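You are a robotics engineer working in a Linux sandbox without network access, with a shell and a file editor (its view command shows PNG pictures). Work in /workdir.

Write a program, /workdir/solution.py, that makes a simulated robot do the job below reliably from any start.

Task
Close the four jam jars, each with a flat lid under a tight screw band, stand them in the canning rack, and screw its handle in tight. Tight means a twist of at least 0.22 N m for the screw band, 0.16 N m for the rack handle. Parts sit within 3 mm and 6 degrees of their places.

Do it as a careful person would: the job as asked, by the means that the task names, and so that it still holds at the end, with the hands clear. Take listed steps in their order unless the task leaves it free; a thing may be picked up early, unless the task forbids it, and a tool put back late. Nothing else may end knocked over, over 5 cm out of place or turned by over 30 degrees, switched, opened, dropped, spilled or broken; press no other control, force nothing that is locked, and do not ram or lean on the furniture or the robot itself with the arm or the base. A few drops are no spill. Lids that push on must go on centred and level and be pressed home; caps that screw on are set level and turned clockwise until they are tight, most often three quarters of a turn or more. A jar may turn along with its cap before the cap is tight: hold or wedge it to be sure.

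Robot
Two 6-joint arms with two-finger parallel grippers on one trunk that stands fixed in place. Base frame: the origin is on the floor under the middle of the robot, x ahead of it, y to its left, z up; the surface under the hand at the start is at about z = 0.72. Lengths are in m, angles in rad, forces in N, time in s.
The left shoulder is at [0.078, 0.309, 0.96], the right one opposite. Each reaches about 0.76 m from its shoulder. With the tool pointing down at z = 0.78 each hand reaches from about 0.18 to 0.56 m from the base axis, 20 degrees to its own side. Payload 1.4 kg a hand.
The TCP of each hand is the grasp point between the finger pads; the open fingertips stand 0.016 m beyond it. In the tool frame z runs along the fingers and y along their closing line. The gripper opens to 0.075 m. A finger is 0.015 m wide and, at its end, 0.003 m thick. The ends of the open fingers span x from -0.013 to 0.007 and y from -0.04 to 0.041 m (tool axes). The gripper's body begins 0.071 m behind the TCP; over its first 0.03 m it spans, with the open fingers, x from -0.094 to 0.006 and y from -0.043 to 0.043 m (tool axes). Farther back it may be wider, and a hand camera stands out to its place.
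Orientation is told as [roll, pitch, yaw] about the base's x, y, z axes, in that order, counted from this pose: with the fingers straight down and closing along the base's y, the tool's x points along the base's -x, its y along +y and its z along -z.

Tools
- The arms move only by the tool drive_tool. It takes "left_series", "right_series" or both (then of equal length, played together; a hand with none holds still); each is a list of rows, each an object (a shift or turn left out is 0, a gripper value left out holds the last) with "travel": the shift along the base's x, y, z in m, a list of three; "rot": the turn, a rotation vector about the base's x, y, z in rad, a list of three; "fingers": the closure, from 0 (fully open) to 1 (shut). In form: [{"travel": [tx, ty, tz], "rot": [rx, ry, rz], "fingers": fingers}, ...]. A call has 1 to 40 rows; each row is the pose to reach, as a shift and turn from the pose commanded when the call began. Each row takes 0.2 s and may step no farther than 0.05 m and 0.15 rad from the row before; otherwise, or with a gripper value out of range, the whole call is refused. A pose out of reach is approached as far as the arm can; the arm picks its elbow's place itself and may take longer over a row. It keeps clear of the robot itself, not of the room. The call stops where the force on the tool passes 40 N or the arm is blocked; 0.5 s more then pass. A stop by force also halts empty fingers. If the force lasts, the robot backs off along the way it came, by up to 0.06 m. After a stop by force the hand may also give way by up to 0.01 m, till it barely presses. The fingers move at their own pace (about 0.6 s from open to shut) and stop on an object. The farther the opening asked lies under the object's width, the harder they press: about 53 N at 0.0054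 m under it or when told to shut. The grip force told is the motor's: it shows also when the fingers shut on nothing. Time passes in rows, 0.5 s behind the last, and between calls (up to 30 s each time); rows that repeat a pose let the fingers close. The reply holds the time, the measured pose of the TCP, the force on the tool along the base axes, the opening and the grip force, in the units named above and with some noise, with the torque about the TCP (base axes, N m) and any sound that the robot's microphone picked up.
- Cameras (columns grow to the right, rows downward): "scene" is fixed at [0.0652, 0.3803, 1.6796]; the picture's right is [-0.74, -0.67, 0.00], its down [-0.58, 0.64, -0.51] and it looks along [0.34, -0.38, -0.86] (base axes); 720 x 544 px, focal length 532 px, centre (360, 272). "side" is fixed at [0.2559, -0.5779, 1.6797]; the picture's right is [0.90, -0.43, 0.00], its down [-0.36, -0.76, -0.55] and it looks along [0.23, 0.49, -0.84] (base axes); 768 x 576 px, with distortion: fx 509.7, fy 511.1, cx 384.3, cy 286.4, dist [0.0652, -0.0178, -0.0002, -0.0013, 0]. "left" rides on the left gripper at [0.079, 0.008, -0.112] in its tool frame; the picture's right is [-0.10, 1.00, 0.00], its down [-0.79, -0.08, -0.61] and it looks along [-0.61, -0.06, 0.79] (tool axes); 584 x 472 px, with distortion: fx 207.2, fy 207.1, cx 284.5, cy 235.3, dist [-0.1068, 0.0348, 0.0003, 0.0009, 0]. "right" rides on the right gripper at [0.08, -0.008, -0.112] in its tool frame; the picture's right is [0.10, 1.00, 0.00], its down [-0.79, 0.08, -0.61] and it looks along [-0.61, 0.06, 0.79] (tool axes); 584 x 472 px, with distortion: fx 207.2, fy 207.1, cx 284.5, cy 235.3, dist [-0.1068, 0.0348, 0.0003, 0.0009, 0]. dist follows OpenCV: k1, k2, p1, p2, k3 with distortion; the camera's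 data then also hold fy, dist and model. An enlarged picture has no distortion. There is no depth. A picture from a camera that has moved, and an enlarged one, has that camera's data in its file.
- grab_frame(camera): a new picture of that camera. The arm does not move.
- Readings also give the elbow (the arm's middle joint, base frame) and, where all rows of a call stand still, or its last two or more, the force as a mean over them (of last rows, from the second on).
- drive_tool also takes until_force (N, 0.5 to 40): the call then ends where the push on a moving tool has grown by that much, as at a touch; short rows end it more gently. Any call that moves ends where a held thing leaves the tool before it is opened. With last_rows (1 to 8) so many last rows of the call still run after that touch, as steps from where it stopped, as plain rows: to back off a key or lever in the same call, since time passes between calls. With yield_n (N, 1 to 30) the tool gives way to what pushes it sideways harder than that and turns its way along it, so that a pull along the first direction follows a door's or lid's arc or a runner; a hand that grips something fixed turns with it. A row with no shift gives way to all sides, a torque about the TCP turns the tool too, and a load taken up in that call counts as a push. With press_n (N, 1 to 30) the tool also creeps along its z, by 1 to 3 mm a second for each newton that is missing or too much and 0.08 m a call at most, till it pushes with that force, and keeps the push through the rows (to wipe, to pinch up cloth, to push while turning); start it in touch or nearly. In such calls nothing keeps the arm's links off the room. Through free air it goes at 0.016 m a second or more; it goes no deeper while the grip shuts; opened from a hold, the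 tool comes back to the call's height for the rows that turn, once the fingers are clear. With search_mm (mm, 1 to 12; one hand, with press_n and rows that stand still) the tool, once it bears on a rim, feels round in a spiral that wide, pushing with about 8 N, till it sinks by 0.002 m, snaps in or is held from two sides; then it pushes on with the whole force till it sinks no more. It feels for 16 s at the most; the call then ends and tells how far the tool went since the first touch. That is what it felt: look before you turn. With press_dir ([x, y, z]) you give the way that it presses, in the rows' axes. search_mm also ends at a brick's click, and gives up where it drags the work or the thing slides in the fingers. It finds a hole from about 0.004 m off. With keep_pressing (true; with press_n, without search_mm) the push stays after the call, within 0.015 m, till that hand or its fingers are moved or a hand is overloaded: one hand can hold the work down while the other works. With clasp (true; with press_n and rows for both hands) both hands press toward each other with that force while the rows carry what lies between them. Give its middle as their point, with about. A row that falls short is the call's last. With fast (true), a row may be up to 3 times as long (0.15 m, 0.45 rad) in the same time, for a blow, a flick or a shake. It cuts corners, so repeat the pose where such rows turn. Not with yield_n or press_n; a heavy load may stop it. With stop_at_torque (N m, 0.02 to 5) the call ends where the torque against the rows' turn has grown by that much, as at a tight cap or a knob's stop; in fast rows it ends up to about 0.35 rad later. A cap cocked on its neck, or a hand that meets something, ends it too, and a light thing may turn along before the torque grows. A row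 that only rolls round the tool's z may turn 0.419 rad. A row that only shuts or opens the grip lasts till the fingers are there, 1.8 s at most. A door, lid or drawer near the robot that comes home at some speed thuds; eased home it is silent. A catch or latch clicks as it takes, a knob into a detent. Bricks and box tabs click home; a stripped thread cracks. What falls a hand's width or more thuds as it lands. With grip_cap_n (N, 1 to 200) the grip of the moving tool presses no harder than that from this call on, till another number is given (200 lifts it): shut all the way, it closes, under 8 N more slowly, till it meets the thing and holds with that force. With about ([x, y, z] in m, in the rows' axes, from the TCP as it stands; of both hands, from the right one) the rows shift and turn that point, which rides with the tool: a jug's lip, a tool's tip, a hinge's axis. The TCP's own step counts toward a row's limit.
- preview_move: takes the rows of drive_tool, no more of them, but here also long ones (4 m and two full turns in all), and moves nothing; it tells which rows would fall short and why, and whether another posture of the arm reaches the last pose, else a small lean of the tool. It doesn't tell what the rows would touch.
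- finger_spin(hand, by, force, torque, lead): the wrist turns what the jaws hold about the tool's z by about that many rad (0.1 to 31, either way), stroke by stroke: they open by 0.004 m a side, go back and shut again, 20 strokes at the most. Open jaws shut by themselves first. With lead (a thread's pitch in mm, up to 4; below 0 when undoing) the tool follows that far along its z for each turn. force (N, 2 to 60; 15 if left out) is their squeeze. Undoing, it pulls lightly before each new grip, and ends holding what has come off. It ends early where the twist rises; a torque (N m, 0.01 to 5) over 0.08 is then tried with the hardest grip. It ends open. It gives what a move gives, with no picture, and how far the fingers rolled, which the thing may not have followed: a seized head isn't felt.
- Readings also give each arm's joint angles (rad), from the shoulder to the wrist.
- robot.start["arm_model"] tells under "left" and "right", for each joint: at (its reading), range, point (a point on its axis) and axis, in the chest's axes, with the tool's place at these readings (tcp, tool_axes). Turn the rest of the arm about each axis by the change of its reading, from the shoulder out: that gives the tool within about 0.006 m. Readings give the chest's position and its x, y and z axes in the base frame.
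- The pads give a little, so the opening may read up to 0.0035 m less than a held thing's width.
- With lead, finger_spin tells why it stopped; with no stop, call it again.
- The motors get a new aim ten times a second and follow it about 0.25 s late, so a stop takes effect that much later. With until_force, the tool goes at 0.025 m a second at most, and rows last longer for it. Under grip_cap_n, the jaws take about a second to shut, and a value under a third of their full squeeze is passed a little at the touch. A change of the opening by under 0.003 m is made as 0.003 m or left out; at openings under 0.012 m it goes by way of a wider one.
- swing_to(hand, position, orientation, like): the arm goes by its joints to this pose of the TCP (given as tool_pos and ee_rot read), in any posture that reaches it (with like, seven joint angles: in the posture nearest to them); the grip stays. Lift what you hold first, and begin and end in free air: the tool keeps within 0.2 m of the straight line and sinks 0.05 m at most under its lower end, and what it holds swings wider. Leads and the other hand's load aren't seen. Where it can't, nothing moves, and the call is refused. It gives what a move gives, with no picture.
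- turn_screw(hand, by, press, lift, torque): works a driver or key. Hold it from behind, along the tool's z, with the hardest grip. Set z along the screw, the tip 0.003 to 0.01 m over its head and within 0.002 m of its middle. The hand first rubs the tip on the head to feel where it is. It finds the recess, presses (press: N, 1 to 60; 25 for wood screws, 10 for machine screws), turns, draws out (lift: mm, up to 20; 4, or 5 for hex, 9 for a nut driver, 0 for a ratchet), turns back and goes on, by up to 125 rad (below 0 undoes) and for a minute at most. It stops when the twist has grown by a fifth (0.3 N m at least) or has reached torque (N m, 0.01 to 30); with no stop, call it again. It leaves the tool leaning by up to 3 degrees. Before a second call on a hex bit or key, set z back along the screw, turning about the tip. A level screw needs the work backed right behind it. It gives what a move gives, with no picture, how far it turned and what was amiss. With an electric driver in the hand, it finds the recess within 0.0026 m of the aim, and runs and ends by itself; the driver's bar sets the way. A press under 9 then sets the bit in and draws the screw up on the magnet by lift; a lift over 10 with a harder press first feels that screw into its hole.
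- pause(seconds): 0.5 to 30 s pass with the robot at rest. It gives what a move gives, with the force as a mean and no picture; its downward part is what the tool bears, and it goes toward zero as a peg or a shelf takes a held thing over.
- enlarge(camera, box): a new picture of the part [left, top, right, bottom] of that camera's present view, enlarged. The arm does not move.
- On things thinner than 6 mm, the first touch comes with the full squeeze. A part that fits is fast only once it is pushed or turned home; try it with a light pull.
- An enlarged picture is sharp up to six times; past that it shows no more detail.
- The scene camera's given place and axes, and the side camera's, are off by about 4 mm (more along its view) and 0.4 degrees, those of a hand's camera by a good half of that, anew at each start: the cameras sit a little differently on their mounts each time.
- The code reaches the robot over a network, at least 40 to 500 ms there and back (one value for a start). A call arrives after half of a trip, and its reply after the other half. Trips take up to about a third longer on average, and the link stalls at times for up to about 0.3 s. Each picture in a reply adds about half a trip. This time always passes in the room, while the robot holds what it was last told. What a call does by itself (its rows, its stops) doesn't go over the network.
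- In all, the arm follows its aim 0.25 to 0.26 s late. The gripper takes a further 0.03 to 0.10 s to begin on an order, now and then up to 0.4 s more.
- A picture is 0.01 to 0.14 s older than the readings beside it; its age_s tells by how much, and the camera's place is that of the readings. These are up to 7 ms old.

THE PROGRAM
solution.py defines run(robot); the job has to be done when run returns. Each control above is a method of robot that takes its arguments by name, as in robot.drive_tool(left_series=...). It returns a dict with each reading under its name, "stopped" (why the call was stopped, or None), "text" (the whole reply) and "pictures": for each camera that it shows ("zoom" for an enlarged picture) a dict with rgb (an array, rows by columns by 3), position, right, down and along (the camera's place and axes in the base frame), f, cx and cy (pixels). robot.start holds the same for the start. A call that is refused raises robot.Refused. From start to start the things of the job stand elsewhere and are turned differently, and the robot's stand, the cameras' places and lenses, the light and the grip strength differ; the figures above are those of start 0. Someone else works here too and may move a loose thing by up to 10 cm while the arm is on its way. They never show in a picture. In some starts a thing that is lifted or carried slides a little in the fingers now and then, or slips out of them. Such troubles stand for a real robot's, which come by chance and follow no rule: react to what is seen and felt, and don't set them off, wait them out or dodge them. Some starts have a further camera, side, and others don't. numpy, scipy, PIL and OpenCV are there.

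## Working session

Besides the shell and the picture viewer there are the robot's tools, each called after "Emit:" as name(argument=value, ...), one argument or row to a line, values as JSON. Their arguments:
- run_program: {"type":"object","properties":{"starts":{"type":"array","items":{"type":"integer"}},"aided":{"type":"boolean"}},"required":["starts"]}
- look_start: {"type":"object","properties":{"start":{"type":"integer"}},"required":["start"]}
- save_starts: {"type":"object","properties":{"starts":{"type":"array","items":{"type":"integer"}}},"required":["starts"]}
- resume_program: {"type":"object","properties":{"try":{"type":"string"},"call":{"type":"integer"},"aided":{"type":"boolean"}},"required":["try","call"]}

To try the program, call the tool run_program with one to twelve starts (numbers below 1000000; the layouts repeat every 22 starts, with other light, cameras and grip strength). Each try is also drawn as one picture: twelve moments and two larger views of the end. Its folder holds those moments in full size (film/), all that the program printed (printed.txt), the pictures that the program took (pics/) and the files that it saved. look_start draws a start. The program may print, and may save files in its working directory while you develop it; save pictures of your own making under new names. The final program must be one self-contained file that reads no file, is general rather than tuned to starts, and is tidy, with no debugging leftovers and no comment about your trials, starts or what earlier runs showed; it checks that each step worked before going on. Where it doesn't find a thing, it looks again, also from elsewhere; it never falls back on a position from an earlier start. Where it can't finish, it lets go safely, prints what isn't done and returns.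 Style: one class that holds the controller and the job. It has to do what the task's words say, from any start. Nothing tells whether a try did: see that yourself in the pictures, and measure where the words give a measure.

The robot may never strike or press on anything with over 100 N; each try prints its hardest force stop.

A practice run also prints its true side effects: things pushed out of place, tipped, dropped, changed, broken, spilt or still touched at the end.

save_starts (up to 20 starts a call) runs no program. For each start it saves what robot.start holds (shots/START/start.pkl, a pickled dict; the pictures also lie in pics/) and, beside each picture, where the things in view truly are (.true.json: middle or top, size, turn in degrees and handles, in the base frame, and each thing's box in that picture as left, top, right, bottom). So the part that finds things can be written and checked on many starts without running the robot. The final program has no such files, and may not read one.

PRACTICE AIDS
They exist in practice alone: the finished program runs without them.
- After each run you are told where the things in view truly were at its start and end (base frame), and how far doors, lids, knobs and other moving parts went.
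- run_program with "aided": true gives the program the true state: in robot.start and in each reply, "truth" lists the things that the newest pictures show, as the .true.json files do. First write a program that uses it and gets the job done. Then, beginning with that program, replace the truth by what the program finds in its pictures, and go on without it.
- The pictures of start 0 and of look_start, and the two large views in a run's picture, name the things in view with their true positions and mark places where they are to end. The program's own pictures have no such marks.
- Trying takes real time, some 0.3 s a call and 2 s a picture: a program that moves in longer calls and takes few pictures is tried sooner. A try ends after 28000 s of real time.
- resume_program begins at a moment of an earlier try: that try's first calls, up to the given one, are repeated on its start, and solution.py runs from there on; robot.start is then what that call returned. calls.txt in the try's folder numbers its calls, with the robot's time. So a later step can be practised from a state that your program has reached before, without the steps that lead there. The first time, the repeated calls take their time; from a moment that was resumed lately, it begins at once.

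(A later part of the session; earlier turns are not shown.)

```bash
cd /workdir && cat src/g_cal.py src/h_see.py
```

```text
    # ---- calibrating

    def park(self, arm):
        """Takes the hand up and out to its own side."""
        bearing = 1.2 * arm.side
        rest = frame(arm.shoulder + 0.27 * heading(bearing) - 0.01 * UP, hand_turn(bearing, 0.0))
        if dist(arm.pose[:3, 3], rest[:3, 3]) > 0.03:
            self.travel(arm, rest)

    def find_rack(self, least):
        """Finds the rack with the scene's camera; gives its pose as that tells it."""
        middle = frame([0.52, -0.05, RACK_Z], np.eye(3))
        view = self.look(None, middle[:3, 3], 0.7)
        level = np.array([0.02, 0.02, 1e-4, 1e-4, 1e-4, 1e-4])
        pose, _ = search(PLATE, *scatter(middle, [0.22, 0.28, 0, 0, 0, 0], 4000), [view], level, 0.012, 6)
        view = self.look(None, pose[:3, 3], 0.25)
        pose, _ = search(PLATE, *scatter(pose, [0.01, 0.01, 0, 0, 0, 0], 200), [view], level)
        poses = scatter(pose, [0.002, 0.002, 0, 0, 0, np.pi / 4], 3000)
        pose, score = search(HOLES, *poses, [view], [0.01, 0.01, 0.005, 0.006, 0.006, 0.05], 0.002)
        if score < least:
            raise Trouble("the rack isn't seen")
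        self.rack.pose = frame(np.r_[pose[:2, 3], RACK_Z], align(pose[:3, 2], UP) @ pose[:3, :3])
        return pose

    def prepare(self):
        """Sets the scene's camera and then the arms right by the rack."""
        seen = self.find_rack(0.45)
        self.scene = self.rack.pose @ inverse(seen) @ self.scene
        for arm in self.arms:
            arm.ready = arm.ready or self.calibrate(arm)
            if not arm.ready:
                raise Trouble(f"the {arm.name} hand's camera doesn't find the rack")

    def outlooks(self, arm, place):
        """Many poses high over the work from which the hand's camera sees a place."""
        low, high = [-0.15, 0.24, 0.89, -0.1, -1.6, -0.9], [0.85, 0.6, 0.98, 0.75, 1.6, 0.9]
        aside, reach, height, tilt, spin, skew = self.random.uniform(low, high, (20000, 6)).T
        bearing = arm.bearing(place) + arm.side * aside
        places = arm.shoulder * [1, 1, 0] + reach[:, None] * heading(bearing) + height[:, None] * UP
        poses = frame(places, hand_turn(bearing + skew, tilt, spin - skew))
        joints, cameras = arm.joints_for(poses), poses @ arm.eye
        x, y, depth = np.einsum("ni,nij->jn", place - cameras[:, :3, 3], cameras[:, :3, :3])
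        away = np.sqrt(x ** 2 + y ** 2 + depth ** 2)
        return poses[(arm.room(joints) > 0.2) & (arm.body_room(joints) > 0.02) & (0.3 < places[:, 0])
                     & (places[:, 0] < 0.56) & (away < 0.38) & (arm.side * places[:, 1] > -0.08)
                     & (np.abs(x) < 0.85 * depth) & (-0.8 * depth < y)
                     & (y < np.where(np.abs(x) < 0.6 * depth, -0.2, 0.2) * depth)
                     & (cameras[:, 2, 3] - place[2] > 0.6 * away)]

    def stations(self, arm, place, count):
        """Outlooks on a place that are unlike each other."""
        poses = self.outlooks(arm, place)
        if not len(poses):
            return []
        joints = arm.joints_for(poses) * [3, 2, 2, 1.5, 1.5, 1]
        chosen = [int(np.argmin(np.linalg.norm(joints - joints.mean(0), axis=1)))]
        while len(chosen) < count:
            chosen.append(int(np.argmax(np.linalg.norm(joints[:, None] - joints[chosen], axis=-1).min(1))))
        return poses[chosen]

    def calibrate(self, arm):
        """Learns where the hand truly is, from the rack and the fingertips as its camera sees them."""
        arm.sightings, fingertips = [], []
        for station in self.stations(arm, self.rack.place, 12):
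            self.travel(arm, station)
            here = arm.pose @ arm.mount()
            if len(fingertips) < 3:
                view = self.look(arm, arm.pose[:3, 3], 0.1, bare=True)
                view.pose = inverse(here) @ view.pose
                fingertips.append(view)
            doubt = (0.035, 0.12, 0.12) if len(arm.sightings) < 3 else (0.015, 0.04, 0.04)
            pose, score = fit_rack([self.look(arm, self.rack.place, 0.25)], self.rack.pose, *doubt)
            if score > 0.55:
                arm.sightings.append((arm.joints + arm.play, inverse(here) @ pose, self.rack.pose))
                misses = arm.calibrate()
                if misses.max() > 4:
                    del arm.sightings[int(np.argmax(misses))]
            if len(arm.sightings) >= 8:
                break
        slack = np.array([0.007, 0.004, 0.007, 0.001, 0.001, 0.001])
        tips, _ = search(finger_outline(arm.gap), *scatter(np.eye(4), slack, 300), fingertips, slack, 0.002)
        arm.usual[12:15], arm.doubt[12:15] = -tips[:3, 3], 0.0007
        self.park(arm)
        return len(arm.sightings) >= 6 and arm.calibrate().max() < 4

    # ---- keeping track of the things

    def parts(self, kind):
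        return [thing for thing in self.things if thing.kind == kind]

    def pose_of(self, thing):
        return next((arm.pose @ arm.grip for arm in self.arms if arm.held is thing), thing.pose)

    def unhidden(self, view, subject=None):
        """A view without the known things that may stand before a subject; with none, without them all."""
        depth = np.inf if subject in (None, self.rack) else dist(view.eye, self.pose_of(subject)[:3, 3])
        before = [thing for thing in self.things if thing is not subject and thing.kind in LOOSE
                  and dist(view.eye, self.pose_of(thing)[:3, 3]) < depth]
        return view.without(carry(self.pose_of(thing), hull) for thing in before for hull in thing.hulls())

    def look_at(self, thing, source):
        size = {"rack": 0.25, "handle": 0.16}.get(thing.kind, 0.12)
        return self.unhidden(self.look(source, self.pose_of(thing)[:3, 3], size), thing)

    def lose(self, thing):
        if thing is not self.rack:
            self.things.remove(thing)
            self.lost.append(thing)
            self.ghosts.append(thing)

    def stand(self, thing):
        """Sets an upright jar's pose down on the table, the rack or a board; its band stays as high as it is."""
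        if thing.kind == "jar" and thing.upright:
            ground = BOARD_Z if thing.place[2] > 0.762 else TABLE_Z
            level = 0.033 + (RACK_Z if dist(thing.place[:2], self.rack.place[:2]) < 0.09 else ground)
            if thing.stage == BANDED:
                thing.cap = np.clip(thing.cap + thing.place[2] - level, BAND_SEAT, BAND_START)
            thing.pose = frame(np.r_[thing.place[:2], level], np.eye(3))

    def sight(self, thing, arm):
        """Finds a thing's exact pose with the hand's camera."""
        for again in (False, True):
            if again:
                self.rise(arm, 0.025)
            if thing.locate([self.look_at(thing, arm)]):
                return
        self.lose(thing)
        raise Trouble(f"the {thing.kind} isn't where it should be")

    def check_grip(self, arm):
        """Sees how the thing lies in the fingers."""
        if abs(arm.gap - arm.pinch.width) > 0.004:
            raise Trouble(f"the {arm.held.kind} has slipped")
        view = self.look_at(arm.held, arm)
        view.pose = inverse(arm.pose) @ view.pose
        slack = np.array([0.004, 0.001, 0.004, 0.005, 0.02, 0.005])
        grip, plainness = arm.held.follow(arm.grip, [view], slack, [3, 1, 3, 1, 20, 1], 30)
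        if plainness > 1:
            arm.grip = frame(grip[:3, 3], align(arm.grip[:3, 2], grip[:3, 2]) @ arm.grip[:3, :3])

    def gauge(self, arm):
        """Measures from several sides how the thing in the hand stands to the rack under it."""
        helper, thing, views = self.other(arm), arm.held, []
        foot = carry(arm.pose @ arm.grip, thing.foot)
        poses = self.outlooks(helper, (foot + self.rack.place) / 2)
        poses = poses[clearance(poses, hand_balls(OPEN), [arm]) > 0.03]
        sights = (poses @ helper.eye)[:, :3, 3] - foot
        free = arm.distance(foot + np.linspace(0.1, 1, 19)[:, None, None] * sights).min(0, initial=0.02) > 0.015
        poses, sights = poses[free][:400], unit(sights[free][:400])
        spread = np.abs(np.cross(sights[:, None], sights)[..., 2])
        pair = poses[list(np.unravel_index(np.argmax(spread), spread.shape))] if len(poses) else []
        for source, station in [(None, None), (arm, None), *((helper, pose) for pose in pair)]:
            if station is not None:
                self.travel(helper, station)
            with suppress(Trouble):
                rack = copy(self.rack)
                if rack.locate([self.look_at(self.rack, source)]):
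                    views.append(self.look_at(thing, source))
                    views[-1].pose = self.rack.pose @ inverse(rack.pose) @ views[-1].pose
        self.park(helper)
        if len(views) < 2:
            raise Trouble("the rack isn't where it was")
        slack = np.array([0.005, 0.005, 0.005, 0.08, 0.08, 1e-4])
        pose, plainness = thing.follow(arm.pose @ arm.grip, views, slack, [2, 2, 2, 3, 3, 1], 0)
        if plainness < 1:
            raise Trouble(f"the {thing.kind} isn't seen in the hand")
        grip = inverse(arm.pose) @ pose
        arm.grip = frame(grip[:3, 3], align(arm.grip[:3, 2], grip[:3, 2]) @ arm.grip[:3, :3])

    def missing(self, kind):
        """How many things of a kind are neither known nor on a jar."""
        used = sum(jar.stage >= {"lid": LIDDED, "band": BANDED}.get(kind, np.inf) for jar in self.parts("jar"))
        return (1 if kind == "handle" else 4) - used - len(self.parts(kind))

    def confirm(self, thing, views):
        """Tells whether a thing may still be about where it was; one that has shifted is followed."""
        views, probe = [self.unhidden(view, thing) for view in views], copy(thing)
        showing = views[1:2] if thing is self.rack else best_views(views, thing.place)
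        covered = thing.kind == "jar" and any(dist(part.place, thing.place + BAND_START * UP) < 0.02
                                              for part in self.parts("lid") + self.parts("band"))
        if covered or not showing:
            return True
        if not probe.locate(showing):
            return False
        if dist(probe.place, thing.place) > 0.012 or thing is self.rack:
            thing.pose = probe.pose
        return True

    def seek(self, kind, views, least):
        """Adds to what is known the missing things of a kind that the views show so plainly.

        A find counts for less where such a thing was taken to be before, and then wasn't.
        """
        lost = [thing for thing in self.lost if thing.kind == kind]
        stage = max([BARE] + [thing.stage + (kind == "jar") for thing in lost])
        views = [self.unhidden(view) for view in views]
        found = [item for form in FORMS if form.kind == kind and form.stage <= stage
                 for item in find(form, views, self.obstacles(), self.missing(kind) + 3)]
        found = [(plainness - 0.25 * sum(dist(thing.place, ghost.place) < 0.02 for ghost in self.ghosts
                                         if ghost.kind == kind), thing) for plainness, thing in found if plainness > 1]
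        for merit, thing in sorted(found, key=lambda item: -item[0] - 0.3 * item[1].stage):
            apart = all(dist(thing.place, other.place) > 0.04 for other in self.parts(kind))
            if merit > least and apart and self.missing(kind) > 0:
                self.things.append(thing)
                self.stand(thing)
                if kind == "lid" and not lost and thing.upright and 0.744 < thing.place[2] < 0.75:
                    self.things.append(Thing("pedestal", thing.pose))
                if lost:
                    was = min(lost, key=lambda old: dist(old.place, thing.place) + 0.1 * abs(old.stage - thing.stage))
                    lost.remove(was)
                    self.lost.remove(was)
                    if was.stage == thing.stage == BANDED:
                        thing.screwed, thing.tight = was.screwed, was.tight
                        thing.cap = BAND_SEAT if was.tight else thing.cap

    def glance(self, arm, place):
        """Wide pictures of a place from two standpoints of the hand's camera."""
        views = []
        for station in self.stations(arm, place, 3)[::2]:
            self.travel(arm, station)
            views.append(self.look(arm, place, 0.42))
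        self.park(arm)
        return views

    def survey(self):
        """Checks that everything is where it is thought to be, and looks for what is not."""
        views = [self.look(None, np.array([0.5, y, BOARD_Z]), 0.5) for y in (-0.42, -0.1, 0.22)]
        self.things = [thing for thing in self.things if thing.kind != "board"]
        self.things += [find_board(views, side) for side in (1, -1)]
        for kind in LOOSE[::-1]:
            for thing in self.parts(kind):
                if thing in self.obstacles() and not self.confirm(thing, views):
                    self.lose(thing)
        if not self.confirm(self.rack, views):
            self.find_rack(0.2)
        for attempt, least in enumerate((1.3, 1.15, -np.inf)):
            if not any(self.missing(kind) > 0 for kind in LOOSE):
                return
            places = [thing.place for thing in self.lost[-2:] if not attempt]
            for place in places or [board.place - [0.12 * attempt, 0, 0] for board in self.parts("board")]:
                free = [arm for arm in self.arms if not arm.held] or self.arms
                views += self.glance(min(free, key=lambda arm: dist(arm.shoulder, place)), place)
            for kind in LOOSE:
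                if self.missing(kind) > 0 and (kind == "jar" or attempt == 2 or not self.missing("jar")):
                    self.seek(kind, views, least)
```

```bash
cd /workdir && cat src/i_pick.py
```

```text
    # ---- planning

    def ease(self, arm, poses, gap, things):
        """How easily the hand takes each pose and leaves it again: 1 is freely, 0 hardly, -0.1 not at all."""
        flat = poses.reshape(-1, 4, 4)
        ease, balls = np.full(len(flat), 1.1), hand_balls(gap)
        for rise in (0.0, 0.05, 0.02):
            able = np.flatnonzero(ease > -0.1)
            stops = frame(flat[able, :3, 3] + way_out(flat[able]) * rise, flat[able, :3, :3])
            joints = arm.joints_for(stops)
            room = arm.room(joints)
            ease[able] = np.min([ease[able], (room - 0.06) / 0.4, 1 + 0.1 * room], 0)
            keep = ease[able] > -0.1
            if not keep.any():
                break
            free = clearance(stops[keep], balls, things) + self.leeway
            ease[able[keep]] = np.min([ease[able[keep]], free / 0.01, arm.body_room(joints[keep]) / 0.015], 0)
        return ease.reshape(poses.shape[:-2])

    def comfort(self, arm, thing, pose, *left_out):
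        """How well each grip suits a thing at a pose: the easier and the more upright the better."""
        local = grips(thing.pinch)
        hands = pose @ local
        ease = self.ease(arm, hands, thing.pinch.gap, self.obstacles(thing, *left_out))
        lean, roll = np.arccos(-hands[..., 2, 2].clip(-1, 1)), np.abs(hands[..., 2, 1])
        return np.where(ease > 0, ease - 0.6 * lean - roll - 0.5 * endwise(local), -np.inf)

    def free_spots(self, thing):
        """Places on the table before the robot, and how far each is from everything else."""
        x, y = np.meshgrid(np.arange(0.29, 0.39, 0.02), np.arange(-0.46, 0.29, 0.02))
        places = np.stack([x, y, TABLE_Z + 0.01 + 0 * x], -1).reshape(-1, 3)
        free = np.min([other.distance(places) + 0.03 * (other.kind in ("board", "rack"))
                       for other in self.things if other is not thing], 0)
        return places * [1, 1, 0], free

    def rests(self, thing):
        """Poses in which a thing can be put down on the way, to be taken anew."""
        places, free = self.free_spots(thing)
        merit = np.minimum(free, 0.12) - 0.3 * np.abs(places[:, 0] - 0.33)
        spots = [places[np.argmax(merit - 0.4 * np.abs(places[:, 1] - y))] for y in (-0.3, -0.15, 0.0, 0.15, 0.3)]
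        return [frame(spot + (TABLE_Z + height) * UP, rot(tilt * heading(bearing)))
                for spot in spots for height, tilt in RESTING[thing.kind]
                for bearing in (AROUND[::6] if tilt else AROUND[:1])]

    def route(self, thing, goal, *left_out, stops=0):
        """How best to take a thing to a goal with so many stops: (merit, arm, pose of the hand, first stop)."""
        best, vias = (-np.inf, None, None, None), self.rests(thing) if stops else []
        ahead = {arm: self.comfort(arm, thing, goal, *left_out).max(1) for arm in self.arms}
        ends = [(goal, ahead, np.inf)]
        resting = [{arm: self.comfort(arm, thing, via).max(1) for arm in self.arms} for via in vias]
        for _ in range(stops):
            ends = [(via, here, max(min(np.minimum(here[arm], there[arm]).max(), onward)
                                    for _, there, onward in ends for arm in self.arms))
                    for via, here in zip(vias, resting)]
        for arm in self.arms:
            taking = self.comfort(arm, thing, thing.pose)
            for end, there, onward in ends:
                legs = np.array(np.broadcast_arrays(taking, there[arm][:, None], min(onward, 1.1)))
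                merit = legs.min(0) + 0.2 * legs.sum(0) + self.random.normal(0, 0.03 * self.troubles, taking.shape)
                if merit.max() > best[0]:
                    hand = thing.pose @ grips(thing.pinch)[np.unravel_index(np.argmax(merit), merit.shape)]
                    best = (merit.max(), arm, hand, end)
        return best

    # ---- picking and placing

    def fetch(self, things, goal, *left_out):
        """Picks up the handiest of some things for a goal and gives the arm; None if it was only relayed."""
        for arm in self.arms:
            if arm.held in things:
                return arm
        for stops in range(3):
            plans = [(*self.route(thing, goal, *left_out, stops=stops), thing) for thing in things]
            merit, arm, hand, end, thing = max(plans, key=lambda plan: plan[0])
            if merit > -np.inf:
                self.take(arm, thing, hand)
                return self.put(arm, end) if stops else arm
        raise OutOfReach(things)

    def take(self, arm, thing, hand):
        """Looks at a thing from close by and picks it up."""
        self.park(self.other(arm))
        self.stow(arm)
        turn = (inverse(thing.pose) @ hand)[:3, :3]
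        for _ in range(3):
            self.travel(arm, shifted(hand, 0.04 * way_out(hand)), thing.pinch.gap)
            expected = thing.pose
            self.sight(thing, arm)
            hand = thing.pose @ grips(thing.pinch, turn)
            if dist(thing.place, expected[:3, 3]) < 0.008 and between(thing.axis, expected[:3, 2]) < 0.15:
                return self.grasp(arm, thing, hand)
            if self.ease(arm, hand, thing.pinch.gap, self.obstacles(thing)) <= -0.1:
                break
        raise Trouble(f"the {thing.kind} isn't where it was")

    def grasp(self, arm, thing, hand):
        pinch = thing.pinch
        if endwise(inverse(thing.pose) @ hand):
            pinch = pinch._replace(width=pinch.length)
        self.glide(arm, hand, 0.25)
        if self.settle(arm, hand, (0, 0, pinch.depth), (0.0015, 0.0015, 0.0015)) > 0.006:
            self.lose(thing)
            raise Trouble(f"the hand doesn't get to the {thing.kind}")
        if thing.kind == "lid" and pinch.depth > 0.0125:
            self.glide(arm, shifted(arm.pose, -0.003 * UP), 0.1)
        self.fingers(arm, 0, pinch.force)
        if abs(arm.gap - pinch.width) > 0.004:
            self.lose(thing)
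            raise Trouble(f"the fingers missed the {thing.kind}")
        arm.held, arm.pinch, arm.grip = thing, pinch, centred(inverse(arm.pose) @ thing.pose)

    def bring(self, arm, goal, rise, target=None):
        """Takes what is in the hand high over a goal, and sees how it lies and where the goal's target is."""
        hands = spun(goal, AROUND) @ inverse(arm.grip)
        ease = self.ease(arm, hands, arm.pinch.gap, self.obstacles(target))
        if ease.max() <= -0.1:
            raise Trouble(f"no room to put the {arm.held.kind}")
        best = np.argmax(np.where(ease > -0.1, ease + (ease > 0) - np.abs(hands[:, 2, 1]) - 0.6 * hands[:, 2, 2], -np.inf))
        goal = spun(goal, AROUND[best])
        aside = -0.02 * hands[best, :3, 0] * [1, 1, 0] * (target is not None and target.kind == "jar")
        self.travel(arm, shifted(hands[best], aside + (rise + 0.025) * UP))
        self.check_grip(arm)
        if not target:
            return goal
        before = target.pose
        self.sight(target, arm)
        if dist(target.place, before[:3, 3]) > 0.012:
            raise Trouble(f"the {target.kind} isn't where it was")
        return target.pose @ inverse(before) @ goal

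    def guide(self, arm, stops, pace):
        """Takes what the hand holds through these poses."""
        hands = [arm.pose, *(stop @ inverse(arm.grip) for stop in stops)]
        self.move(arm, np.vstack([self.line(arm, a, b) for a, b in zip(hands, hands[1:])]), pace)

    def hover(self, arm, pose):
        """Comes down to a pose with what the hand holds, and gets its lower end exactly there."""
        self.guide(arm, [shifted(pose, 0.012 * UP), pose], 0.2)
        self.centre(arm, pose)

    def centre(self, arm, pose):
        self.settle(arm, pose @ inverse(arm.grip), carry(arm.grip, arm.held.foot), (0.0005, 0.0005, 0.0015))

    def put(self, arm, goal):
        """Sets what the hand holds down on the table."""
        goal = self.bring(arm, goal, 0.004)
        self.guide(arm, [shifted(goal, 0.016 * UP), shifted(goal, 0.004 * UP)], 0.2)
        self.guide(arm, [shifted(goal, -0.001 * UP)], 0.1)
        thing = self.release(arm)
        thing.pose = frame(np.r_[thing.place[:2], goal[2, 3]], goal[:3, :3])
        self.sight(thing, arm)

    def stow(self, arm):
        """Frees the hand of what it holds, in whichever way that can be put down."""
        if arm.held:
            self.put(arm, max(self.rests(arm.held), key=lambda rest: rest[2, 2] + 9 * self.ease(
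                arm, spun(rest, AROUND) @ inverse(arm.grip), arm.pinch.gap, self.obstacles()).max().clip(-1, 0.3)))

    def insert(self, arm, goal, rise, sink, pecks=7):
        """Lowers what the hand holds so far from over a goal; where it lands on a rim, it tries a little aside."""
        self.hover(arm, shifted(goal, rise * UP))
        for aside in PECKS[:pecks]:
            over = shifted(goal, aside + rise * UP)
            if aside.any():
                self.guide(arm, [over], 0.1)
                self.centre(arm, over)
            self.guide(arm, [shifted(over, -(sink + 0.005) * UP)], 0.1)
            if (arm.pose @ arm.grip)[2, 3] < over[2, 3] - sink:
                return shifted(goal, aside)
            self.guide(arm, [over], 0.1)
        raise Trouble(f"the {arm.held.kind} doesn't go in")

    def relax(self, arm):
        if arm.straining:
            self.move(arm, [arm.joints], 0.5)

    def release(self, arm, gap=None):
        """Opens the fingers and takes the hand up and away; gives what it held."""
        self.relax(arm)
        thing, arm.held = arm.held, None
        thing.pose = arm.pose @ arm.grip
        self.stand(thing)
        self.fingers(arm, gap or arm.pinch.gap)
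        self.move(arm, arm.feasible(self.line(arm, arm.pose, shifted(arm.pose, 0.035 * way_out(arm.pose)))), 0.4)
        return thing

    # ---- screwing

    def strokes(self, arm, thing):
        """The best pose to take an upright thing in for a clockwise stroke, and how long that stroke is."""
        hands = thing.pose @ grips(thing.pinch._replace(tilt=0.8))
        ease = self.ease(arm, hands, thing.pinch.gap, self.obstacles(thing))
        ahead = np.minimum.accumulate([np.roll(ease, k, 1) for k in range(26)])
        steps = np.sum(ahead > 0, 0) - 1
        merit = steps + 0.1 * ahead.clip(0).sum(0) - 15 * np.arccos(-hands[..., 2, 2].clip(-1, 1))
        best = np.unravel_index(np.argmax(np.where(steps > 0, merit, -np.inf)), merit.shape)
        return hands[best], max(steps[best], 0) * STEP

    def regrip(self, arm, thing):
        """Takes an upright thing, turned back as far as the arm allows; gives the stroke that is free."""
        if arm.held:
            self.release(arm)
        hand, stroke = self.strokes(arm, thing)
        if not stroke:
            raise Trouble(f"no room to turn the {thing.kind}")
        self.take(arm, thing, hand)
        return stroke

    def turn(self, arm, seat, by, push, step=np.pi):
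        """Turns what the hand holds clockwise about an upright axis, in steps; tells if the hand is held back.

        The wrist is a spring: where it lags behind its aim by LAG, it twists with a quarter of a newton metre.
        """
        self.move(arm, [arm.joints], 0.5, push=push)
        start = arm.pose @ arm.grip
        start = frame(np.r_[seat[:2], start[2, 3]], align(start[:3, 2], UP) @ start[:3, :3])
        path = arm.feasible(arm.joints_for(spun(start, np.linspace(0, -by, 2 + int(by / 0.1))) @ inverse(arm.grip)))
        for piece in np.array_split(path, max(1, round(len(path) * 0.1 / step))):
            self.move(arm, piece, 0.8, push=push)
            if self.lag(arm, piece[-1]) > LAG:
                return True
        return False

    @staticmethod
    def lag(arm, joints):
        return rotvec(arm.pose[:3, :3] @ arm.pose_at(joints)[:3, :3].T)[2]

    def meeting(self, arm):
        """Poses for the hand that holds a jar by its band and for the other one to hold its glass."""
        helper, count = self.other(arm), 40000
        low, high = [0.3, -0.2, 0.81, -0.4, -0.4, 0, 0, 1.4], [0.42, 0.2, 0.95, 0.4, 0.4, 6.3, 6.3, 1.75]
        *place, pitch, roll, spin, around, tilt = np.random.default_rng(0).uniform(low, high, (count, 8)).T
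        jars = frame(np.transpose(place), euler("XYZ", pitch, roll, spin))
        turns = hand_turn(around, np.where(np.arange(count) % 2, tilt, -tilt))
        sides = jars @ frame(-0.008 * UP - turns @ [-0.001, 0, 0.003], turns)
        stops = [(helper, sides), (arm, jars @ inverse(arm.grip)), (arm, spun(jars, -0.5) @ inverse(arm.grip)),
                 (helper, sides @ frame(-0.06 * UP, np.eye(3)))]
        able, ease = np.arange(count), np.ones(count)
        for hand, poses in stops:
            ease[able] = np.minimum(ease[able], (hand.room(hand.joints_for(poses[able])) - 0.1) / 0.25)
            able = able[ease[able] > 0]
        for hand, poses in stops:
            free = clearance(poses[able], self.bulk(hand), self.obstacles())
            free = np.minimum(free, hand.body_room(hand.joints_for(poses[able])))
            ease[able] = np.minimum(ease[able], (free - 0.01) / 0.015)
        for _, poses in stops[1:3]:
            free = clearance(arm.pose @ inverse(poses[able]) @ sides[able], hand_balls(OPEN), [arm], floor=-1.0)
            ease[able] = np.minimum(ease[able], (free - 0.008) / 0.012)
        merit = np.where(ease > 0, ease - 6 * jars[:, 2, 3] - 0.8 * np.hypot(pitch, roll), -np.inf)
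        best = int(np.argmax(merit))
        if ease[best] <= 0:
            raise Trouble("no room for both hands")
        return stops[1][1][best], sides[best]

    def strain(self, arm, twist):
        """Twists what the hand holds until it turns no more; gives the twist that the wrist then bears."""
        for _ in range(14):
            before = arm.pose
            self.move(arm, [arm.joints], 0.3, twist=twist)
            axis = (arm.pose @ arm.grip)[:3, 2]
            if abs(rotvec(arm.pose[:3, :3] @ before[:3, :3].T) @ axis) < 0.005 or arm.room(arm.joints) < 0.15:
                break
        return float(arm.torque @ axis)
```

```bash
cd /workdir && cat src/j_job.py ex/base.py ex/go.py b.sh
```

```text
    # ---- the job

    def worker(self, thing):
        """The arm that turns an upright thing best, and its longest stroke."""
        strokes = [(arm, self.strokes(arm, thing)[1]) for arm in self.arms]
        return max(strokes, key=lambda found: found[1] - 3 * dist(found[0].shoulder, thing.place))

    def side_for(self, jar):
        """The side to close a jar on: two go to each, as the lids do."""
        return 1 if sum(other.place[1] > jar.place[1] for other in self.parts("jar")) < 2 else -1

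    def on_bench(self, jar):
        x, y, z = jar.place
        placed = z < 0.761 and 0.26 < x < 0.41 and (jar.stage > BARE or self.side_for(jar) * (y + 0.04) > 0.1)
        return jar.upright and placed and self.worker(jar)[1] > 2.0

    def bench(self, jar):
        """Stands a jar where it can be worked on from above."""
        places, free = self.free_spots(jar)
        side = self.side_for(jar)
        merit = np.minimum(free, 0.08) - 0.2 * np.abs(places[:, 0] - 0.32) - 0.08 * np.abs(places[:, 1] - 0.3 * side + 0.04)
        merit -= side * (places[:, 1] + 0.04) < 0.115
        goal = frame(places[np.argmax(merit)] + (TABLE_Z + 0.033) * UP, np.eye(3))
        arm = self.fetch([jar], goal)
        if arm:
            self.put(arm, goal)

    def cover(self, jar):
        """Lays the next part on a jar: first a lid, then a band."""
        kind, seat = ("lid", LID_SEAT) if jar.stage == BARE else ("band", BAND_START)
        goal, parts = shifted(jar.pose, (seat + 0.0075) * UP), self.parts(kind)
        if not parts:
            raise Trouble(f"no {kind} is seen")
        part = min(parts, key=lambda part: dist(part.place, goal[:3, 3]))
        if part in self.obstacles() and dist(part.place, goal[:3, 3]) < 0.03:
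            arm = self.worker(jar)[0]
            self.park(self.other(arm))
            self.stow(arm)
            self.square(arm, jar, part)
        else:
            beside = [part for part in parts if (part.place[1] + 0.04) * (jar.place[1] + 0.04) > 0]
            in_hand = [part for part in parts if part not in self.obstacles()]
            arm = self.fetch(in_hand or (self.troubles < 2 and beside) or parts, goal, jar)
            if not arm:
                return
            if kind == "band":
                self.thread(arm, jar)
            else:
                self.hover(arm, shifted(self.bring(arm, goal, 0.0, jar), (0.0095 - arm.pinch.depth) * UP))
            part = self.release(arm, arm.pinch.width + 0.014)
        for squeezes in range(4):
            self.sight(part, arm)
            off = part.place - jar.place - seat * UP
            if dist(off[:2]) < 0.0018 and off[2] < 0.003 and between(part.axis, UP) < 0.08:
                self.things.remove(part)
                jar.stage, jar.cap = jar.stage + 1, seat
                return
            if dist(off[:2]) > 0.009 or squeezes == 3:
                raise Trouble(f"the {kind} doesn't sit on its jar")
            self.square(arm, jar, part)

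    def thread(self, arm, jar):
        """Sets the band in the hand on a jar's thread: tilted, its low side catches the neck, then it is levelled."""
        for _ in range(4):
            goal = shifted(self.bring(arm, shifted(jar.pose, (BAND_START + 0.0075) * UP), 0.002, jar), -0.0075 * UP)
            plans = []
            for way in unit((goal @ inverse(arm.grip))[:3, 0] * [1, 1, 0]) * [[1], [-1]]:
                level = shifted(goal, 0.0015 * UP - 0.0025 * way)
                tilted = turned(level, 0.26 * np.cross(UP, way), level[:3, 3] + 0.0263 * way - 0.007 * UP)
                ease = self.ease(arm, tilted @ inverse(arm.grip), arm.gap, self.obstacles(jar))
                plans.append((min(ease, 0.6), way, tilted, level))
            _, way, tilted, level = max(plans, key=first)
            start, grip = shifted(tilted, 0.006 * way + 0.012 * UP), arm.grip
            self.guide(arm, [start], 0.3)
            self.settle(arm, start @ inverse(grip), grip[:3, 3], (0.0012, 0.0012, 0.0012))
            self.guide(arm, [shifted(tilted, 0.006 * way), tilted, level, shifted(goal, -0.001 * way - 0.002 * UP)], 0.1)
            self.check_grip(arm)
            band = arm.pose @ arm.grip
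            if band[2, 3] < goal[2, 3] + 0.0013 and between(grip[:3, 2], arm.grip[:3, 2]) < 0.08:
                return self.guide(arm, [shifted(band, max(goal[2, 3] - band[2, 3], 0) * UP)], 0.1)
            self.guide(arm, [shifted(band, 0.015 * UP)], 0.1)
        raise Trouble("the band doesn't go over the jar's neck")

    def square(self, arm, jar, part):
        """Centres a lid or a band by squeezing it together with the glass under it, which is as wide."""
        pinch = part.pinch._replace(height=0.012 if part.kind == "band" else 0.026, depth=0.012, tilt=0.3)
        hands = jar.pose @ grips(pinch).reshape(-1, 4, 4)
        ease = self.ease(arm, hands, OPEN, self.obstacles(jar, part))
        along = np.abs(hands[:, :2, 1] @ unit(part.place[:2] - jar.place[:2]))
        hand = hands[np.argmax(np.where(ease > 0, 0.3 * ease + along - 2 * hands[:, 2, 2], -np.inf))]
        self.travel(arm, shifted(hand, 0.05 * UP), OPEN)
        self.glide(arm, hand, 0.25)
        self.settle(arm, hand, (0, 0, 0), (0.0015, 0.0015, 0.0015))
        self.fingers(arm, 0, 7)
        closing = arm.pose[:3, 1] * [1, 1, 0]
        jar.pose = shifted(jar.pose, closing * (closing @ (arm.place - jar.place)))
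        part.pose = shifted(part.pose, closing * (closing @ (arm.place - part.place)))
        self.fingers(arm, OPEN)
        self.glide(arm, shifted(hand, 0.05 * UP))

    def screw_on(self, jar):
        """Runs the band down its thread, then tightens it while the other hand holds the glass."""
        arm = self.worker(jar)[0]
        self.stow(self.other(arm))
        for _ in range(9):
            stroke = self.regrip(arm, jar)
            if jar.screwed > BAND_TURN and jar.cap < BAND_SEAT + 0.004:
                return self.tighten(arm, jar)
            stroke = min(stroke, max(BAND_TURN - jar.screwed + 0.1, 1.0))
            self.turn(arm, jar.place, stroke, 11)
            jar.screwed += stroke
        raise Trouble("the band doesn't go down its thread")

    def tighten(self, arm, jar):
        """Lifts a jar by its band, takes the glass with the other hand and twists the two against each other."""
        spot, helper, back = jar.pose, self.other(arm), frame(-0.06 * UP, np.eye(3))
        hand, side = self.meeting(arm)
        self.travel(arm, hand)
        self.check_grip(arm)
        self.travel(helper, side @ back, OPEN)
        side = arm.pose @ inverse(hand) @ side
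        try:
            self.glide(helper, side, 0.25)
            self.settle(helper, side, (0, 0, 0), (0.002, 0.002, 0.002))
            self.fingers(helper, 0)
            twist = self.strain(arm, BAND_TWIST) if abs(helper.gap - PINCH["jar"].width) < 0.004 else 0.0
        finally:
            self.relax(arm)
            self.fingers(helper, OPEN)
            self.glide(helper, helper.pose @ back)
        self.park(helper)
        jar.tight = twist > 0.33
        if jar.tight:
            arm.grip, jar.cap = arm.grip @ frame((jar.cap - BAND_SEAT) * UP, np.eye(3)), BAND_SEAT
        else:
            jar.screwed = BAND_TURN - np.pi
        self.put(arm, spot)

    def rack_jar(self, jars):
        """Stands one of the jars in the farthest free ring."""
        seats = [self.rack.pose @ frame(ring + 0.033 * UP, np.eye(3)) for ring in RINGS]
        standing = [jar for jar in self.parts("jar") if jar not in jars]
        free = [seat for seat in seats if all(dist(seat[:3, 3], jar.place) > 0.03 for jar in standing)]
        goal = max(free, key=lambda seat: seat[0, 3])
        arm = self.fetch(jars, goal, self.rack)
        if arm:
            goal = self.insert(arm, self.bring(arm, goal, 0.035, self.rack), 0.035, 0.009)
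            self.guide(arm, [shifted(goal, -0.001 * UP)], 0.15)
            self.sight(self.release(arm), arm)

    def racked(self, jar):
        off = carry(self.rack.pose, RINGS + 0.033 * UP) - jar.place
        return jar.upright and np.linalg.norm(off / [0.02, 0.02, 0.008], axis=1).min() < 1

    def mounted(self, handle):
        off = handle.place - self.rack.place - HANDLE_SEAT * UP
        centred_on_rack = dist(off / [0.012, 0.012, 0.012]) < 1 or handle.screwed > 2 * np.pi
        return handle in self.obstacles() and handle.upright and centred_on_rack

    def mount(self, handle):
        """Stands the handle on the rack's stud."""
        seat = shifted(self.rack.pose, HANDLE_START * UP)
        arm = self.fetch([handle], seat, self.rack)
        if arm:
            self.stow(self.other(arm))
            seat = self.bring(arm, seat, 0.04)
            self.gauge(arm)
            self.insert(arm, seat, 0.015, 0.008)
            self.guide(arm, [shifted(arm.pose @ arm.grip, (seat - arm.pose @ arm.grip)[2, 3] * UP)], 0.1)
            self.release(arm).pose = seat
            self.sight(handle, arm)

    def screw_in(self, handle):
        """Turns the handle down its thread, and on until it resists two short turns in a row."""
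        arm = self.worker(handle)[0]
        for _ in range(24):
            stroke = self.regrip(arm, handle) - STEP
            stuck = self.turn(arm, handle.place, stroke, 12, 0.35)
            handle.tight = stuck and all(self.turn(arm, handle.place, 0.09, 12) for _ in range(2))
            handle.screwed += stroke
            height = max(HANDLE_START - HANDLE_PITCH * handle.screwed / (2 * np.pi), HANDLE_SEAT)
            self.release(arm).pose = frame(np.r_[handle.place[:2], RACK_Z + height], np.eye(3))
            if handle.tight:
                return self.sight(handle, arm)
        raise Trouble("the handle doesn't get tight")

    def undone(self):
        """What is still to do, in words."""
        jars, handles = self.parts("jar"), self.parts("handle")
        closed, racked = sum(jar.tight for jar in jars), sum(self.racked(jar) for jar in jars)
        fast = any(handle.tight and self.mounted(handle) for handle in handles)
        return [words for words, left in ((f"{4 - closed} jars aren't closed tight", closed < 4),
                                          (f"{4 - racked} jars aren't in the rack", racked < 4),
                                          ("the handle isn't screwed in tight", not fast)) if left]

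    def steps_left(self):
        """The steps that may be taken next, each with its thing, the most fitting first."""
        jars = sorted(self.parts("jar"), key=lambda jar: (not jar.upright, jar.place[0]))
        open_jars = [jar for jar in jars if not jar.tight]
        ready = sorted(filter(self.on_bench, open_jars), key=lambda jar: -jar.stage)
        loose = [jar for jar in jars if not self.racked(jar)]
        if open_jars:
            return ([(self.bench, jar) for jar in open_jars if jar not in ready]
                    + [(self.screw_on if jar.stage == BANDED else self.cover, jar) for jar in ready])
        if self.missing("jar"):
            raise Trouble("a jar isn't seen")
        if loose:
            return [(self.rack_jar, loose)]
        if self.missing("handle"):
            raise Trouble("the handle isn't seen")
        return [(self.screw_in if self.mounted(handle) else self.mount, handle) for handle in self.parts("handle")]

    def next_step(self):
        """Takes the first step that is within reach."""
        *steps, (last, thing) = self.steps_left()
        for step, other in steps:
            with suppress(OutOfReach):
                return step(other)
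        return last(thing)

    def recover(self):
        """Takes the hands clear after a step that failed; what is being carried stays in them."""
        for arm in self.arms:
            self.relax(arm)
            self.call("pause", seconds=0.5)
            if arm.held and abs(arm.gap - arm.pinch.width) > 0.004:
                arm.held = None
            if arm.held and dist((arm.pose @ arm.grip)[:3, 3], arm.held.place) < 0.01:
                self.release(arm)
            elif arm.place[2] < 0.88:
                if not arm.held:
                    self.fingers(arm, OPEN if arm.gap > 0.02 else 0.05)
                self.rise(arm, 0.04)
        for arm in self.arms:
            self.park(arm)

    def work(self):
        """Does the job, and takes it up again after each step that fails; tells what is left undone."""
        steps = 0
        while self.troubles < 8 and steps < 150:
            try:
                self.recover()
                if not all(arm.ready for arm in self.arms):
                    self.prepare()
                self.survey()
                if not self.undone():
                    return []
                while self.undone() and steps < 150:
                    steps += 1
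                    self.next_step()
                    self.troubles, self.leeway = 0, LEEWAY
            except (Trouble, self.robot.Refused) as trouble:
                print("Trying again:", trouble)
                self.troubles += 1
                if isinstance(trouble, OutOfReach):
                    self.leeway = min(self.leeway + 0.001, 0.004)
                    for thing in trouble.things:
                        if not thing.tight:
                            self.lose(thing)
        self.let_go()
        return self.undone()

    def let_go(self):
        """Puts down what the hands still hold and takes them clear."""
        for arm in self.arms:
            for step in (self.stow, self.relax, partial(self.rise, height=0.04), self.park):
                try:
                    step(arm)
                except (Trouble, self.robot.Refused) as trouble:
                    print("While letting go:", trouble)


def run(robot):
    undone = Canner(robot).work()
    print("Not done: " + "; ".join(undone) if undone else "Done.")


import pickle, time, traceback
_match = Thing.match
def _m(self, *a, **k):
    r = _match(self, *a, **k); Thing.last = max(getattr(Thing, 'last', 0), r[1]); return r
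Thing.match = _m
def mm(v): return ' '.join('%.1f' % x for x in np.asarray(v)*1e3)
class X(Canner):
    """The real program, with a log of what it sees beside the truth."""
    def __init__(self, robot):
        self.log, self.data, self.shots, self.f, self.notes = [], [], [], open('log.txt', 'w'), []
        super().__init__(Counter(robot))
    off = np.zeros(3)
    def say(self, *a): print(self.robot.calls, *a, file=self.f, flush=True)
    def note(self, s): self.say('!!', s); self.notes.append('%d %s' % (self.robot.calls, s))
    def call(self, control, **a):
        r = super().call(control, **a); self.clock = r['clock']
        self.log.append((control, {k: v for k, v in a.items() if 'series' not in k}, r['stopped'], r['text'], [(x.joints.copy(), x.pose, x.force, x.torque, x.gap, x.command) for x in self.arms], self.robot.calls))
        if r['stopped']: self.say('   stop', r['stopped'][:70])
        return r
    def look(self, source, place, size, bare=False):
        v = super().look(source, place, size, bare)
        if v: self.shots.append(dict(index=self.robot.zooms-1, call=self.robot.calls, pose=v.pose, name=getattr(source, 'name', source), hulls=[h for a in self.arms for h in a.hulls()[:3 if a is source else None]]))
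        return v
    def tr(self, kind, place):
        k = 'canning' if kind == 'rack' else kind; T = [t for t in self.robot.seen if 'size' in t and k in t['name'] and ('board' in t['name']) == (k == 'board')]
        return min(T, key=lambda t: dist(t['centre'], place)) if T else None
    def versus(self, th, pose):
        t = self.tr(th.kind, pose[:3, 3])
        if not t: return '?'
        d = pose[:3, 3]-t['centre']-self.off; s = 'err ' + mm(d[:2] if th.kind in ('rack', 'board') else d)
        if t['tilt'] or pose[2, 2] < .9995: s += ' tilt %.0f/%d' % (np.degrees(between(pose[:3, 2], UP)), t['tilt'])
        for k in ('lid', 'band')[:th.stage] if th.kind == 'jar' else ('jar',) if th.kind in ('lid', 'band') else ('rack',) if th.kind == 'handle' else ():
            o = self.tr(k, t['centre'])
            if o and dist(o['centre'], t['centre']) < .08: s += ' | %s %s' % (k, mm(np.subtract(o['centre'], t['centre']))) + ' t%d' % o['tilt']*(o['tilt'] > 0)
        return s
    def record(self, tag, th, arm, guess):
        others = [(o.kind, o.stage, self.pose_of(o)) for o in self.things if o is not th]
        self.data.append(dict(tag=tag, kind=th and th.kind, stage=th and th.stage, views=self.shots, tool=arm and arm.pose, gap=arm and arm.gap, held=arm and arm.held and (arm.held.kind, arm.grip), guess=guess, found=th and self.pose_of(th), cap=th and th.cap, others=others, T=self.robot.seen, call=self.robot.calls))
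    def fresh(self): self.shots, self.robot.seen, Thing.last = [], [], 0
    def sight(self, th, arm):
        self.fresh(); g = th.pose
        try: super().sight(th, arm)
        finally: self.record('sight', th, arm, g); self.say('   sight', th.kind, th.stage or '', '%.1f' % Thing.last, 'v%d' % len(self.shots), 'moved', mm(th.place-g[:3, 3]), 'cap %.1f' % (th.cap*1e3)*(th.stage == 2), self.versus(th, th.pose))
    def check_grip(self, arm):
        self.fresh(); g = arm.grip; th = arm.held
        try: super().check_grip(arm)
        finally: self.record('held', th, arm, arm.pose @ g); self.say('   grip', th.kind, th.stage or '', '%.1f' % Thing.last, 'slid', mm((arm.grip-g)[:3, 3]), '%.1fdeg' % np.degrees(between(g[:3, 2], arm.grip[:3, 2])), self.versus(th, arm.pose @ arm.grip))
    def survey(self):
        self.fresh(); t0 = time.process_time(); old = list(self.things); super().survey(); self.record('survey', None, None, None)
        self.say('survey', len(self.shots), 'views %ds' % (time.process_time()-t0), 'missing', [self.missing(k) for k in LOOSE])
        off = self.off[:2]
        for th in self.things:
            t = self.tr(th.kind, th.place)
            if th.kind != 'board' and th not in old or t and dist(t['centre'][:2]+off, th.place[:2]) > .008: self.say('   ', 'new' if th not in old else 'old', th.kind, th.stage or '', th.place.round(3), self.versus(th, self.pose_of(th)))
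    def prepare(self):
        self.fresh(); super().prepare(); self.say('prepared', self.versus(self.rack, self.rack.pose), [(len(a.sightings), a.calibrate().max().round(1)) for a in self.arms]); t = self.tr('rack', self.rack.place); self.off = (self.rack.place-t['centre'])*[1, 1, 0] if t else self.off
    def strain(self, arm, twist):
        P = arm.pose; T = super().strain(arm, twist); o = self.other(arm); ax = (arm.pose @ arm.grip)[:3, 2]
        self.say('   strain %.0fdeg %.2f %.2f' % (np.degrees(rotvec(arm.pose[:3, :3] @ P[:3, :3].T) @ ax), T, o.torque @ ax)); return T
    def lag(self, arm, q):
        r = Canner.lag(arm, q); self.lags.append('%.1f' % np.degrees(r)); return r
    def turn(self, arm, seat, by, *a):
        P = arm.pose; self.lags = []; r = super().turn(arm, seat, by, *a); self.say('   turn %.0f' % np.degrees(by), r, 'tilt %.0f' % np.degrees(between(P[:3, 2], -UP)), ' '.join(self.lags), 'T %.2f' % arm.torque[2]); return r
    def gauge(self, arm):
        self.fresh(); g = arm.grip; th = arm.held
        try: super().gauge(arm)
        finally:
            self.record('gauge', th, arm, arm.pose @ g); H, R, P = self.tr('handle', arm.place), self.tr('rack', arm.place), arm.pose @ arm.grip
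            self.say('   gauge v%d' % len(self.shots), 'foot moved', mm(carry(P, th.foot)-carry(arm.pose @ g, th.foot)), 'tilt %.1f/%s' % (np.degrees(between(P[:3, 2], UP)), H and H['tilt']), 'relerr', H and R and mm(P[:3, 3]-self.rack.place*[1, 1, 0]-H['centre']+np.multiply(R['centre'], [1, 1, 0])))
    def settle(self, arm, pose, point, within):
        n = self.robot.calls; r = super().settle(arm, pose, point, within); self.settles.append((self.robot.calls-n, r, within[0], arm.load))
        if self.robot.calls-n > 5 or r > .003: self.say('   settle', self.robot.calls-n, '%.1f' % (r*1e3), arm.place.round(2))
        return r
    settles = []
    def thread(self, arm, jar):
        n = self.robot.calls
        try: super().thread(arm, jar)
        finally: self.say('   thread %d calls' % (self.robot.calls-n), mm((arm.pose @ arm.grip)[:3, 3]-jar.place))
    def grasp(self, arm, th, hand):
        try: super().grasp(arm, th, hand)
        finally: self.say('   grasp', arm.name, th.kind, th.place.round(3), 'gap %.1f' % (arm.gap*1e3), 'lean %.0f' % np.degrees(between(hand[:3, 2], -UP)), 'to axis %.0f' % np.degrees(np.arctan2(*-(inverse(hand) @ th.pose)[[0, 2], 2])))
    def insert(self, arm, goal, rise, sink, *a):
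        n = len(self.log)
        try: return super().insert(arm, goal, rise, sink, *a)
        finally: self.say('   insert', mm([((e[4][self.arms.index(arm)][1] @ arm.grip)[2, 3]-goal[2, 3]) for e in self.log[n:]]))
    def next_step(self):
        self.checkpoint(); self.say('step', self.clock, [(j.stage+j.tight) for j in self.parts('jar')])
        try: super().next_step()
        except Trouble as e: self.note('%s @%s' % (str(e)[:50], '/'.join(f.name for f in traceback.extract_tb(e.__traceback__)[2:] if f.name not in ('move', 'glide'))[:60])); raise
    def save(self):
        pickle.dump(dict(log=self.log, settles=self.settles), open('state.pkl', 'wb')); pickle.dump(self.data, open('data.pkl', 'wb'))
    def checkpoint(self, name=None):
        pickle.dump(dict(calls=self.robot.calls, arms=[{**a.__dict__, 'pinch': a.pinch and tuple(a.pinch), 'held': a.held and self.things.index(a.held)} for a in self.arms], scene=self.scene, off=self.off,
            things=[t.__dict__ for t in self.things], cameras={k: {**c, 'rgb': np.zeros(c['rgb'].shape[:2]+(0,))} for k, c in self.cameras.items()}), open('ck_%s.pkl' % (name or '%04d' % self.robot.calls), 'wb'))
    def restore(self, path):
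        d = pickle.load(open(path, 'rb')); self.cameras = d['cameras']; self.off = d.get('off', self.off); self.scene = d['scene'] if 'scene' in d else d['fixed']['scene'] @ camera_pose(self.cameras['scene']); self.things = [Thing(None, None) for t in d['things']]; self.robot.calls = d['calls']; self.clock = 0
        for t, v in zip(self.things, d['things']):
            t.__dict__.update(v)
            if t.stage == 3: t.stage, t.tight, t.cap = BANDED, True, BAND_SEAT
        self.rack = self.parts('rack')[0]; self.arms = [Arm('left', 1), Arm('right', -1)]
        for a, v in zip(self.arms, d['arms']):
            a.__dict__.update(v); a.pinch = a.pinch and Pinch(*a.pinch); a.held = None if a.held is None else self.things[a.held]; a.ready = True
    def go(self):
        import io, contextlib
        try:
            with contextlib.redirect_stdout(io.StringIO()) as out: left = self.work()
            print('LEFT', left, 'calls', self.robot.calls, 'cpu %d' % time.process_time(), 'troubles', out.getvalue().count('\n'), '; '.join(n.split('@')[0] for n in self.notes[:6]))
        finally: self.save()

class Counter:
    def __init__(s, robot): s.r = robot; s.calls = s.zooms = 0; s.seen = []; s.start = robot.start if 'left' in robot.start.get('pictures', {}) else pickle.load(open('/workdir/shots/0/start.pkl', 'rb')); s.Refused = robot.Refused
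    def __getattr__(s, k):
        def f(**a):
            r = getattr(s.r, k)(**a); s.calls += 1; s.zooms += k == 'enlarge'
            if k == 'enlarge': s.seen = [t for t in s.seen if t not in r.get('truth', [])]+r.get('truth', [])
            return r
        return f

def run(robot): X(robot).go()
#!/bin/bash
cd /workdir; cat src/*.py ex/base.py ex/$1.py > solution.py; python3 -c "import solution"
```

```bash
cd /workdir && ls runs | tail -14; grep -h 'settle' runs/029_*/log.txt | wc -l; for r in runs/029_*; do echo $r; grep -B1 -A2 "get to" $r/log.txt | grep -v '^--' | cut -c1-150 | head -12; done | head -120
```

```text
028_start96
028_start97
029_start113
029_start114
029_start116
029_start120
029_start121
029_start122
029_start125
029_start126
029_start127
029_start129
029_start130
029_start131
129
runs/029_start113
runs/029_start114
runs/029_start116
87    grasp right jar [ 0.645 -0.347  0.769] gap 74.9 lean 30 to axis 30
87 !! the hand doesn't get to the jar @bench/fetch/take/grasp/grasp
100 survey 5 views 18s missing [0, 0, 0, 0]
100     new board  [0.561 0.159 0.728] err -2.7 578.6
148    grasp right lid [ 0.558 -0.347  0.748] gap 67.9 lean 0 to axis -0
148 !! the hand doesn't get to the lid @cover/fetch/take/grasp/grasp
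172 survey 9 views 10s missing [0, 0, 0, 0]
172     new lid  [ 0.554 -0.347  0.746] err -3.7 -2.5 -1.1
514    grasp left lid [0.558 0.084 0.747] gap 67.9 lean 7 to axis -8
514 !! the hand doesn't get to the lid @cover/fetch/take/grasp/grasp
529 survey 5 views 4s missing [0, 0, 0, 0]
529     new board  [ 0.559 -0.42   0.728] err 2.2 -580.7
runs/029_start120
162    grasp left band [0.383 0.113 0.726] gap 74.8 lean 0 to axis -0
162 !! the hand doesn't get to the band @cover/fetch/take/grasp/grasp
182 survey 7 views 26s missing [0, 0, 0, 0]
182     new board  [ 0.568 -0.354  0.728] err 0.3 -580.3
runs/029_start121
427    grasp left lid [0.559 0.227 0.747] gap 67.9 lean 0 to axis 0
427 !! the hand doesn't get to the lid @cover/fetch/take/grasp/grasp
441 survey 5 views 4s missing [0, 0, 0, 0]
441     new board  [ 0.559 -0.408  0.728] err -2.6 -630.6
749    grasp right handle [ 0.507 -0.085  0.786] gap 56.0 lean 8 to axis 7
749 !! the hand doesn't get to the handle @screw_in/regrip/take/grasp/grasp
764 survey 5 views 9s missing [0, 0, 0, 0]
764     new board  [0.562 0.223 0.728] err 4.6 630.6
runs/029_start122
958    grasp right handle [ 0.583 -0.118  0.786] gap 55.6 lean 45 to axis 45
958 !! the hand doesn't get to the handle @screw_in/regrip/take/grasp/grasp
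992 survey 13 views 18s missing [0, 0, 0, 0]
992     new handle  [0.64  0.527 0.74 ] err 56.3 642.5 -46.0 tilt 97/0 | rack 0.0 0.0 -49.0
runs/029_start125
156    grasp right lid [ 0.57  -0.348  0.747] gap 67.9 lean 0 to axis 0
156 !! the hand doesn't get to the lid @cover/fetch/take/grasp/grasp
169 survey 5 views 4s missing [0, 0, 0, 0]
169     new board  [0.559 0.221 0.728] err -12.3 563.6
923    grasp right handle [ 0.549 -0.052  0.788] gap 55.4 lean 30 to axis 30
923 !! the hand doesn't get to the handle @screw_in/regrip/take/grasp/grasp
958 survey 13 views 22s missing [0, 0, 0, 0]
958     new handle  [ 0.719 -0.313  0.749] err 171.8 -260.9 -37.6 tilt 78/0 | rack 0.0 0.0 -50.0
runs/029_start126
runs/029_start127
204    grasp left lid [0.54  0.152 0.747] gap 68.0 lean 0 to axis -0
204 !! the hand doesn't get to the lid @cover/fetch/take/grasp/grasp
233 survey 11 views 19s missing [0, 0, 0, 0]
233     new jar  [ 0.228 -0.154  0.758] err 28.8 10.1 10.1 tilt 33/90
360    grasp left lid [0.54  0.233 0.747] gap 68.0 lean 0 to axis 0
360 !! the hand doesn't get to the lid @cover/fetch/take/grasp/grasp
400 survey 15 views 15s missing [0, 0, 0, 0]
400     new lid  [0.539 0.233 0.747] err 0.2 0.0 -0.4
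runs/029_start129
739    grasp right handle [ 0.511 -0.063  0.789] gap 56.1 lean 15 to axis 15
739 !! the hand doesn't get to the handle @screw_in/regrip/take/grasp/grasp
765 survey 9 views 12s missing [0, 0, 0, 0]
765     new handle  [ 0.177 -0.116  0.763] err -331.8 -52.0 -24.2 tilt 46/0 | rack 0.0 0.0 -50.0
runs/029_start130
runs/029_start131
124    grasp right jar [ 0.537 -0.597  0.748] gap 74.9 lean 25 to axis 102
124 !! the hand doesn't get to the jar @bench/fetch/take/grasp/grasp
157 survey 13 views 100s missing [0, 0, 0, 0]
157     new jar  [ 0.538 -0.596  0.747] err 0.4 0.3 0.4 tilt 90/90
```

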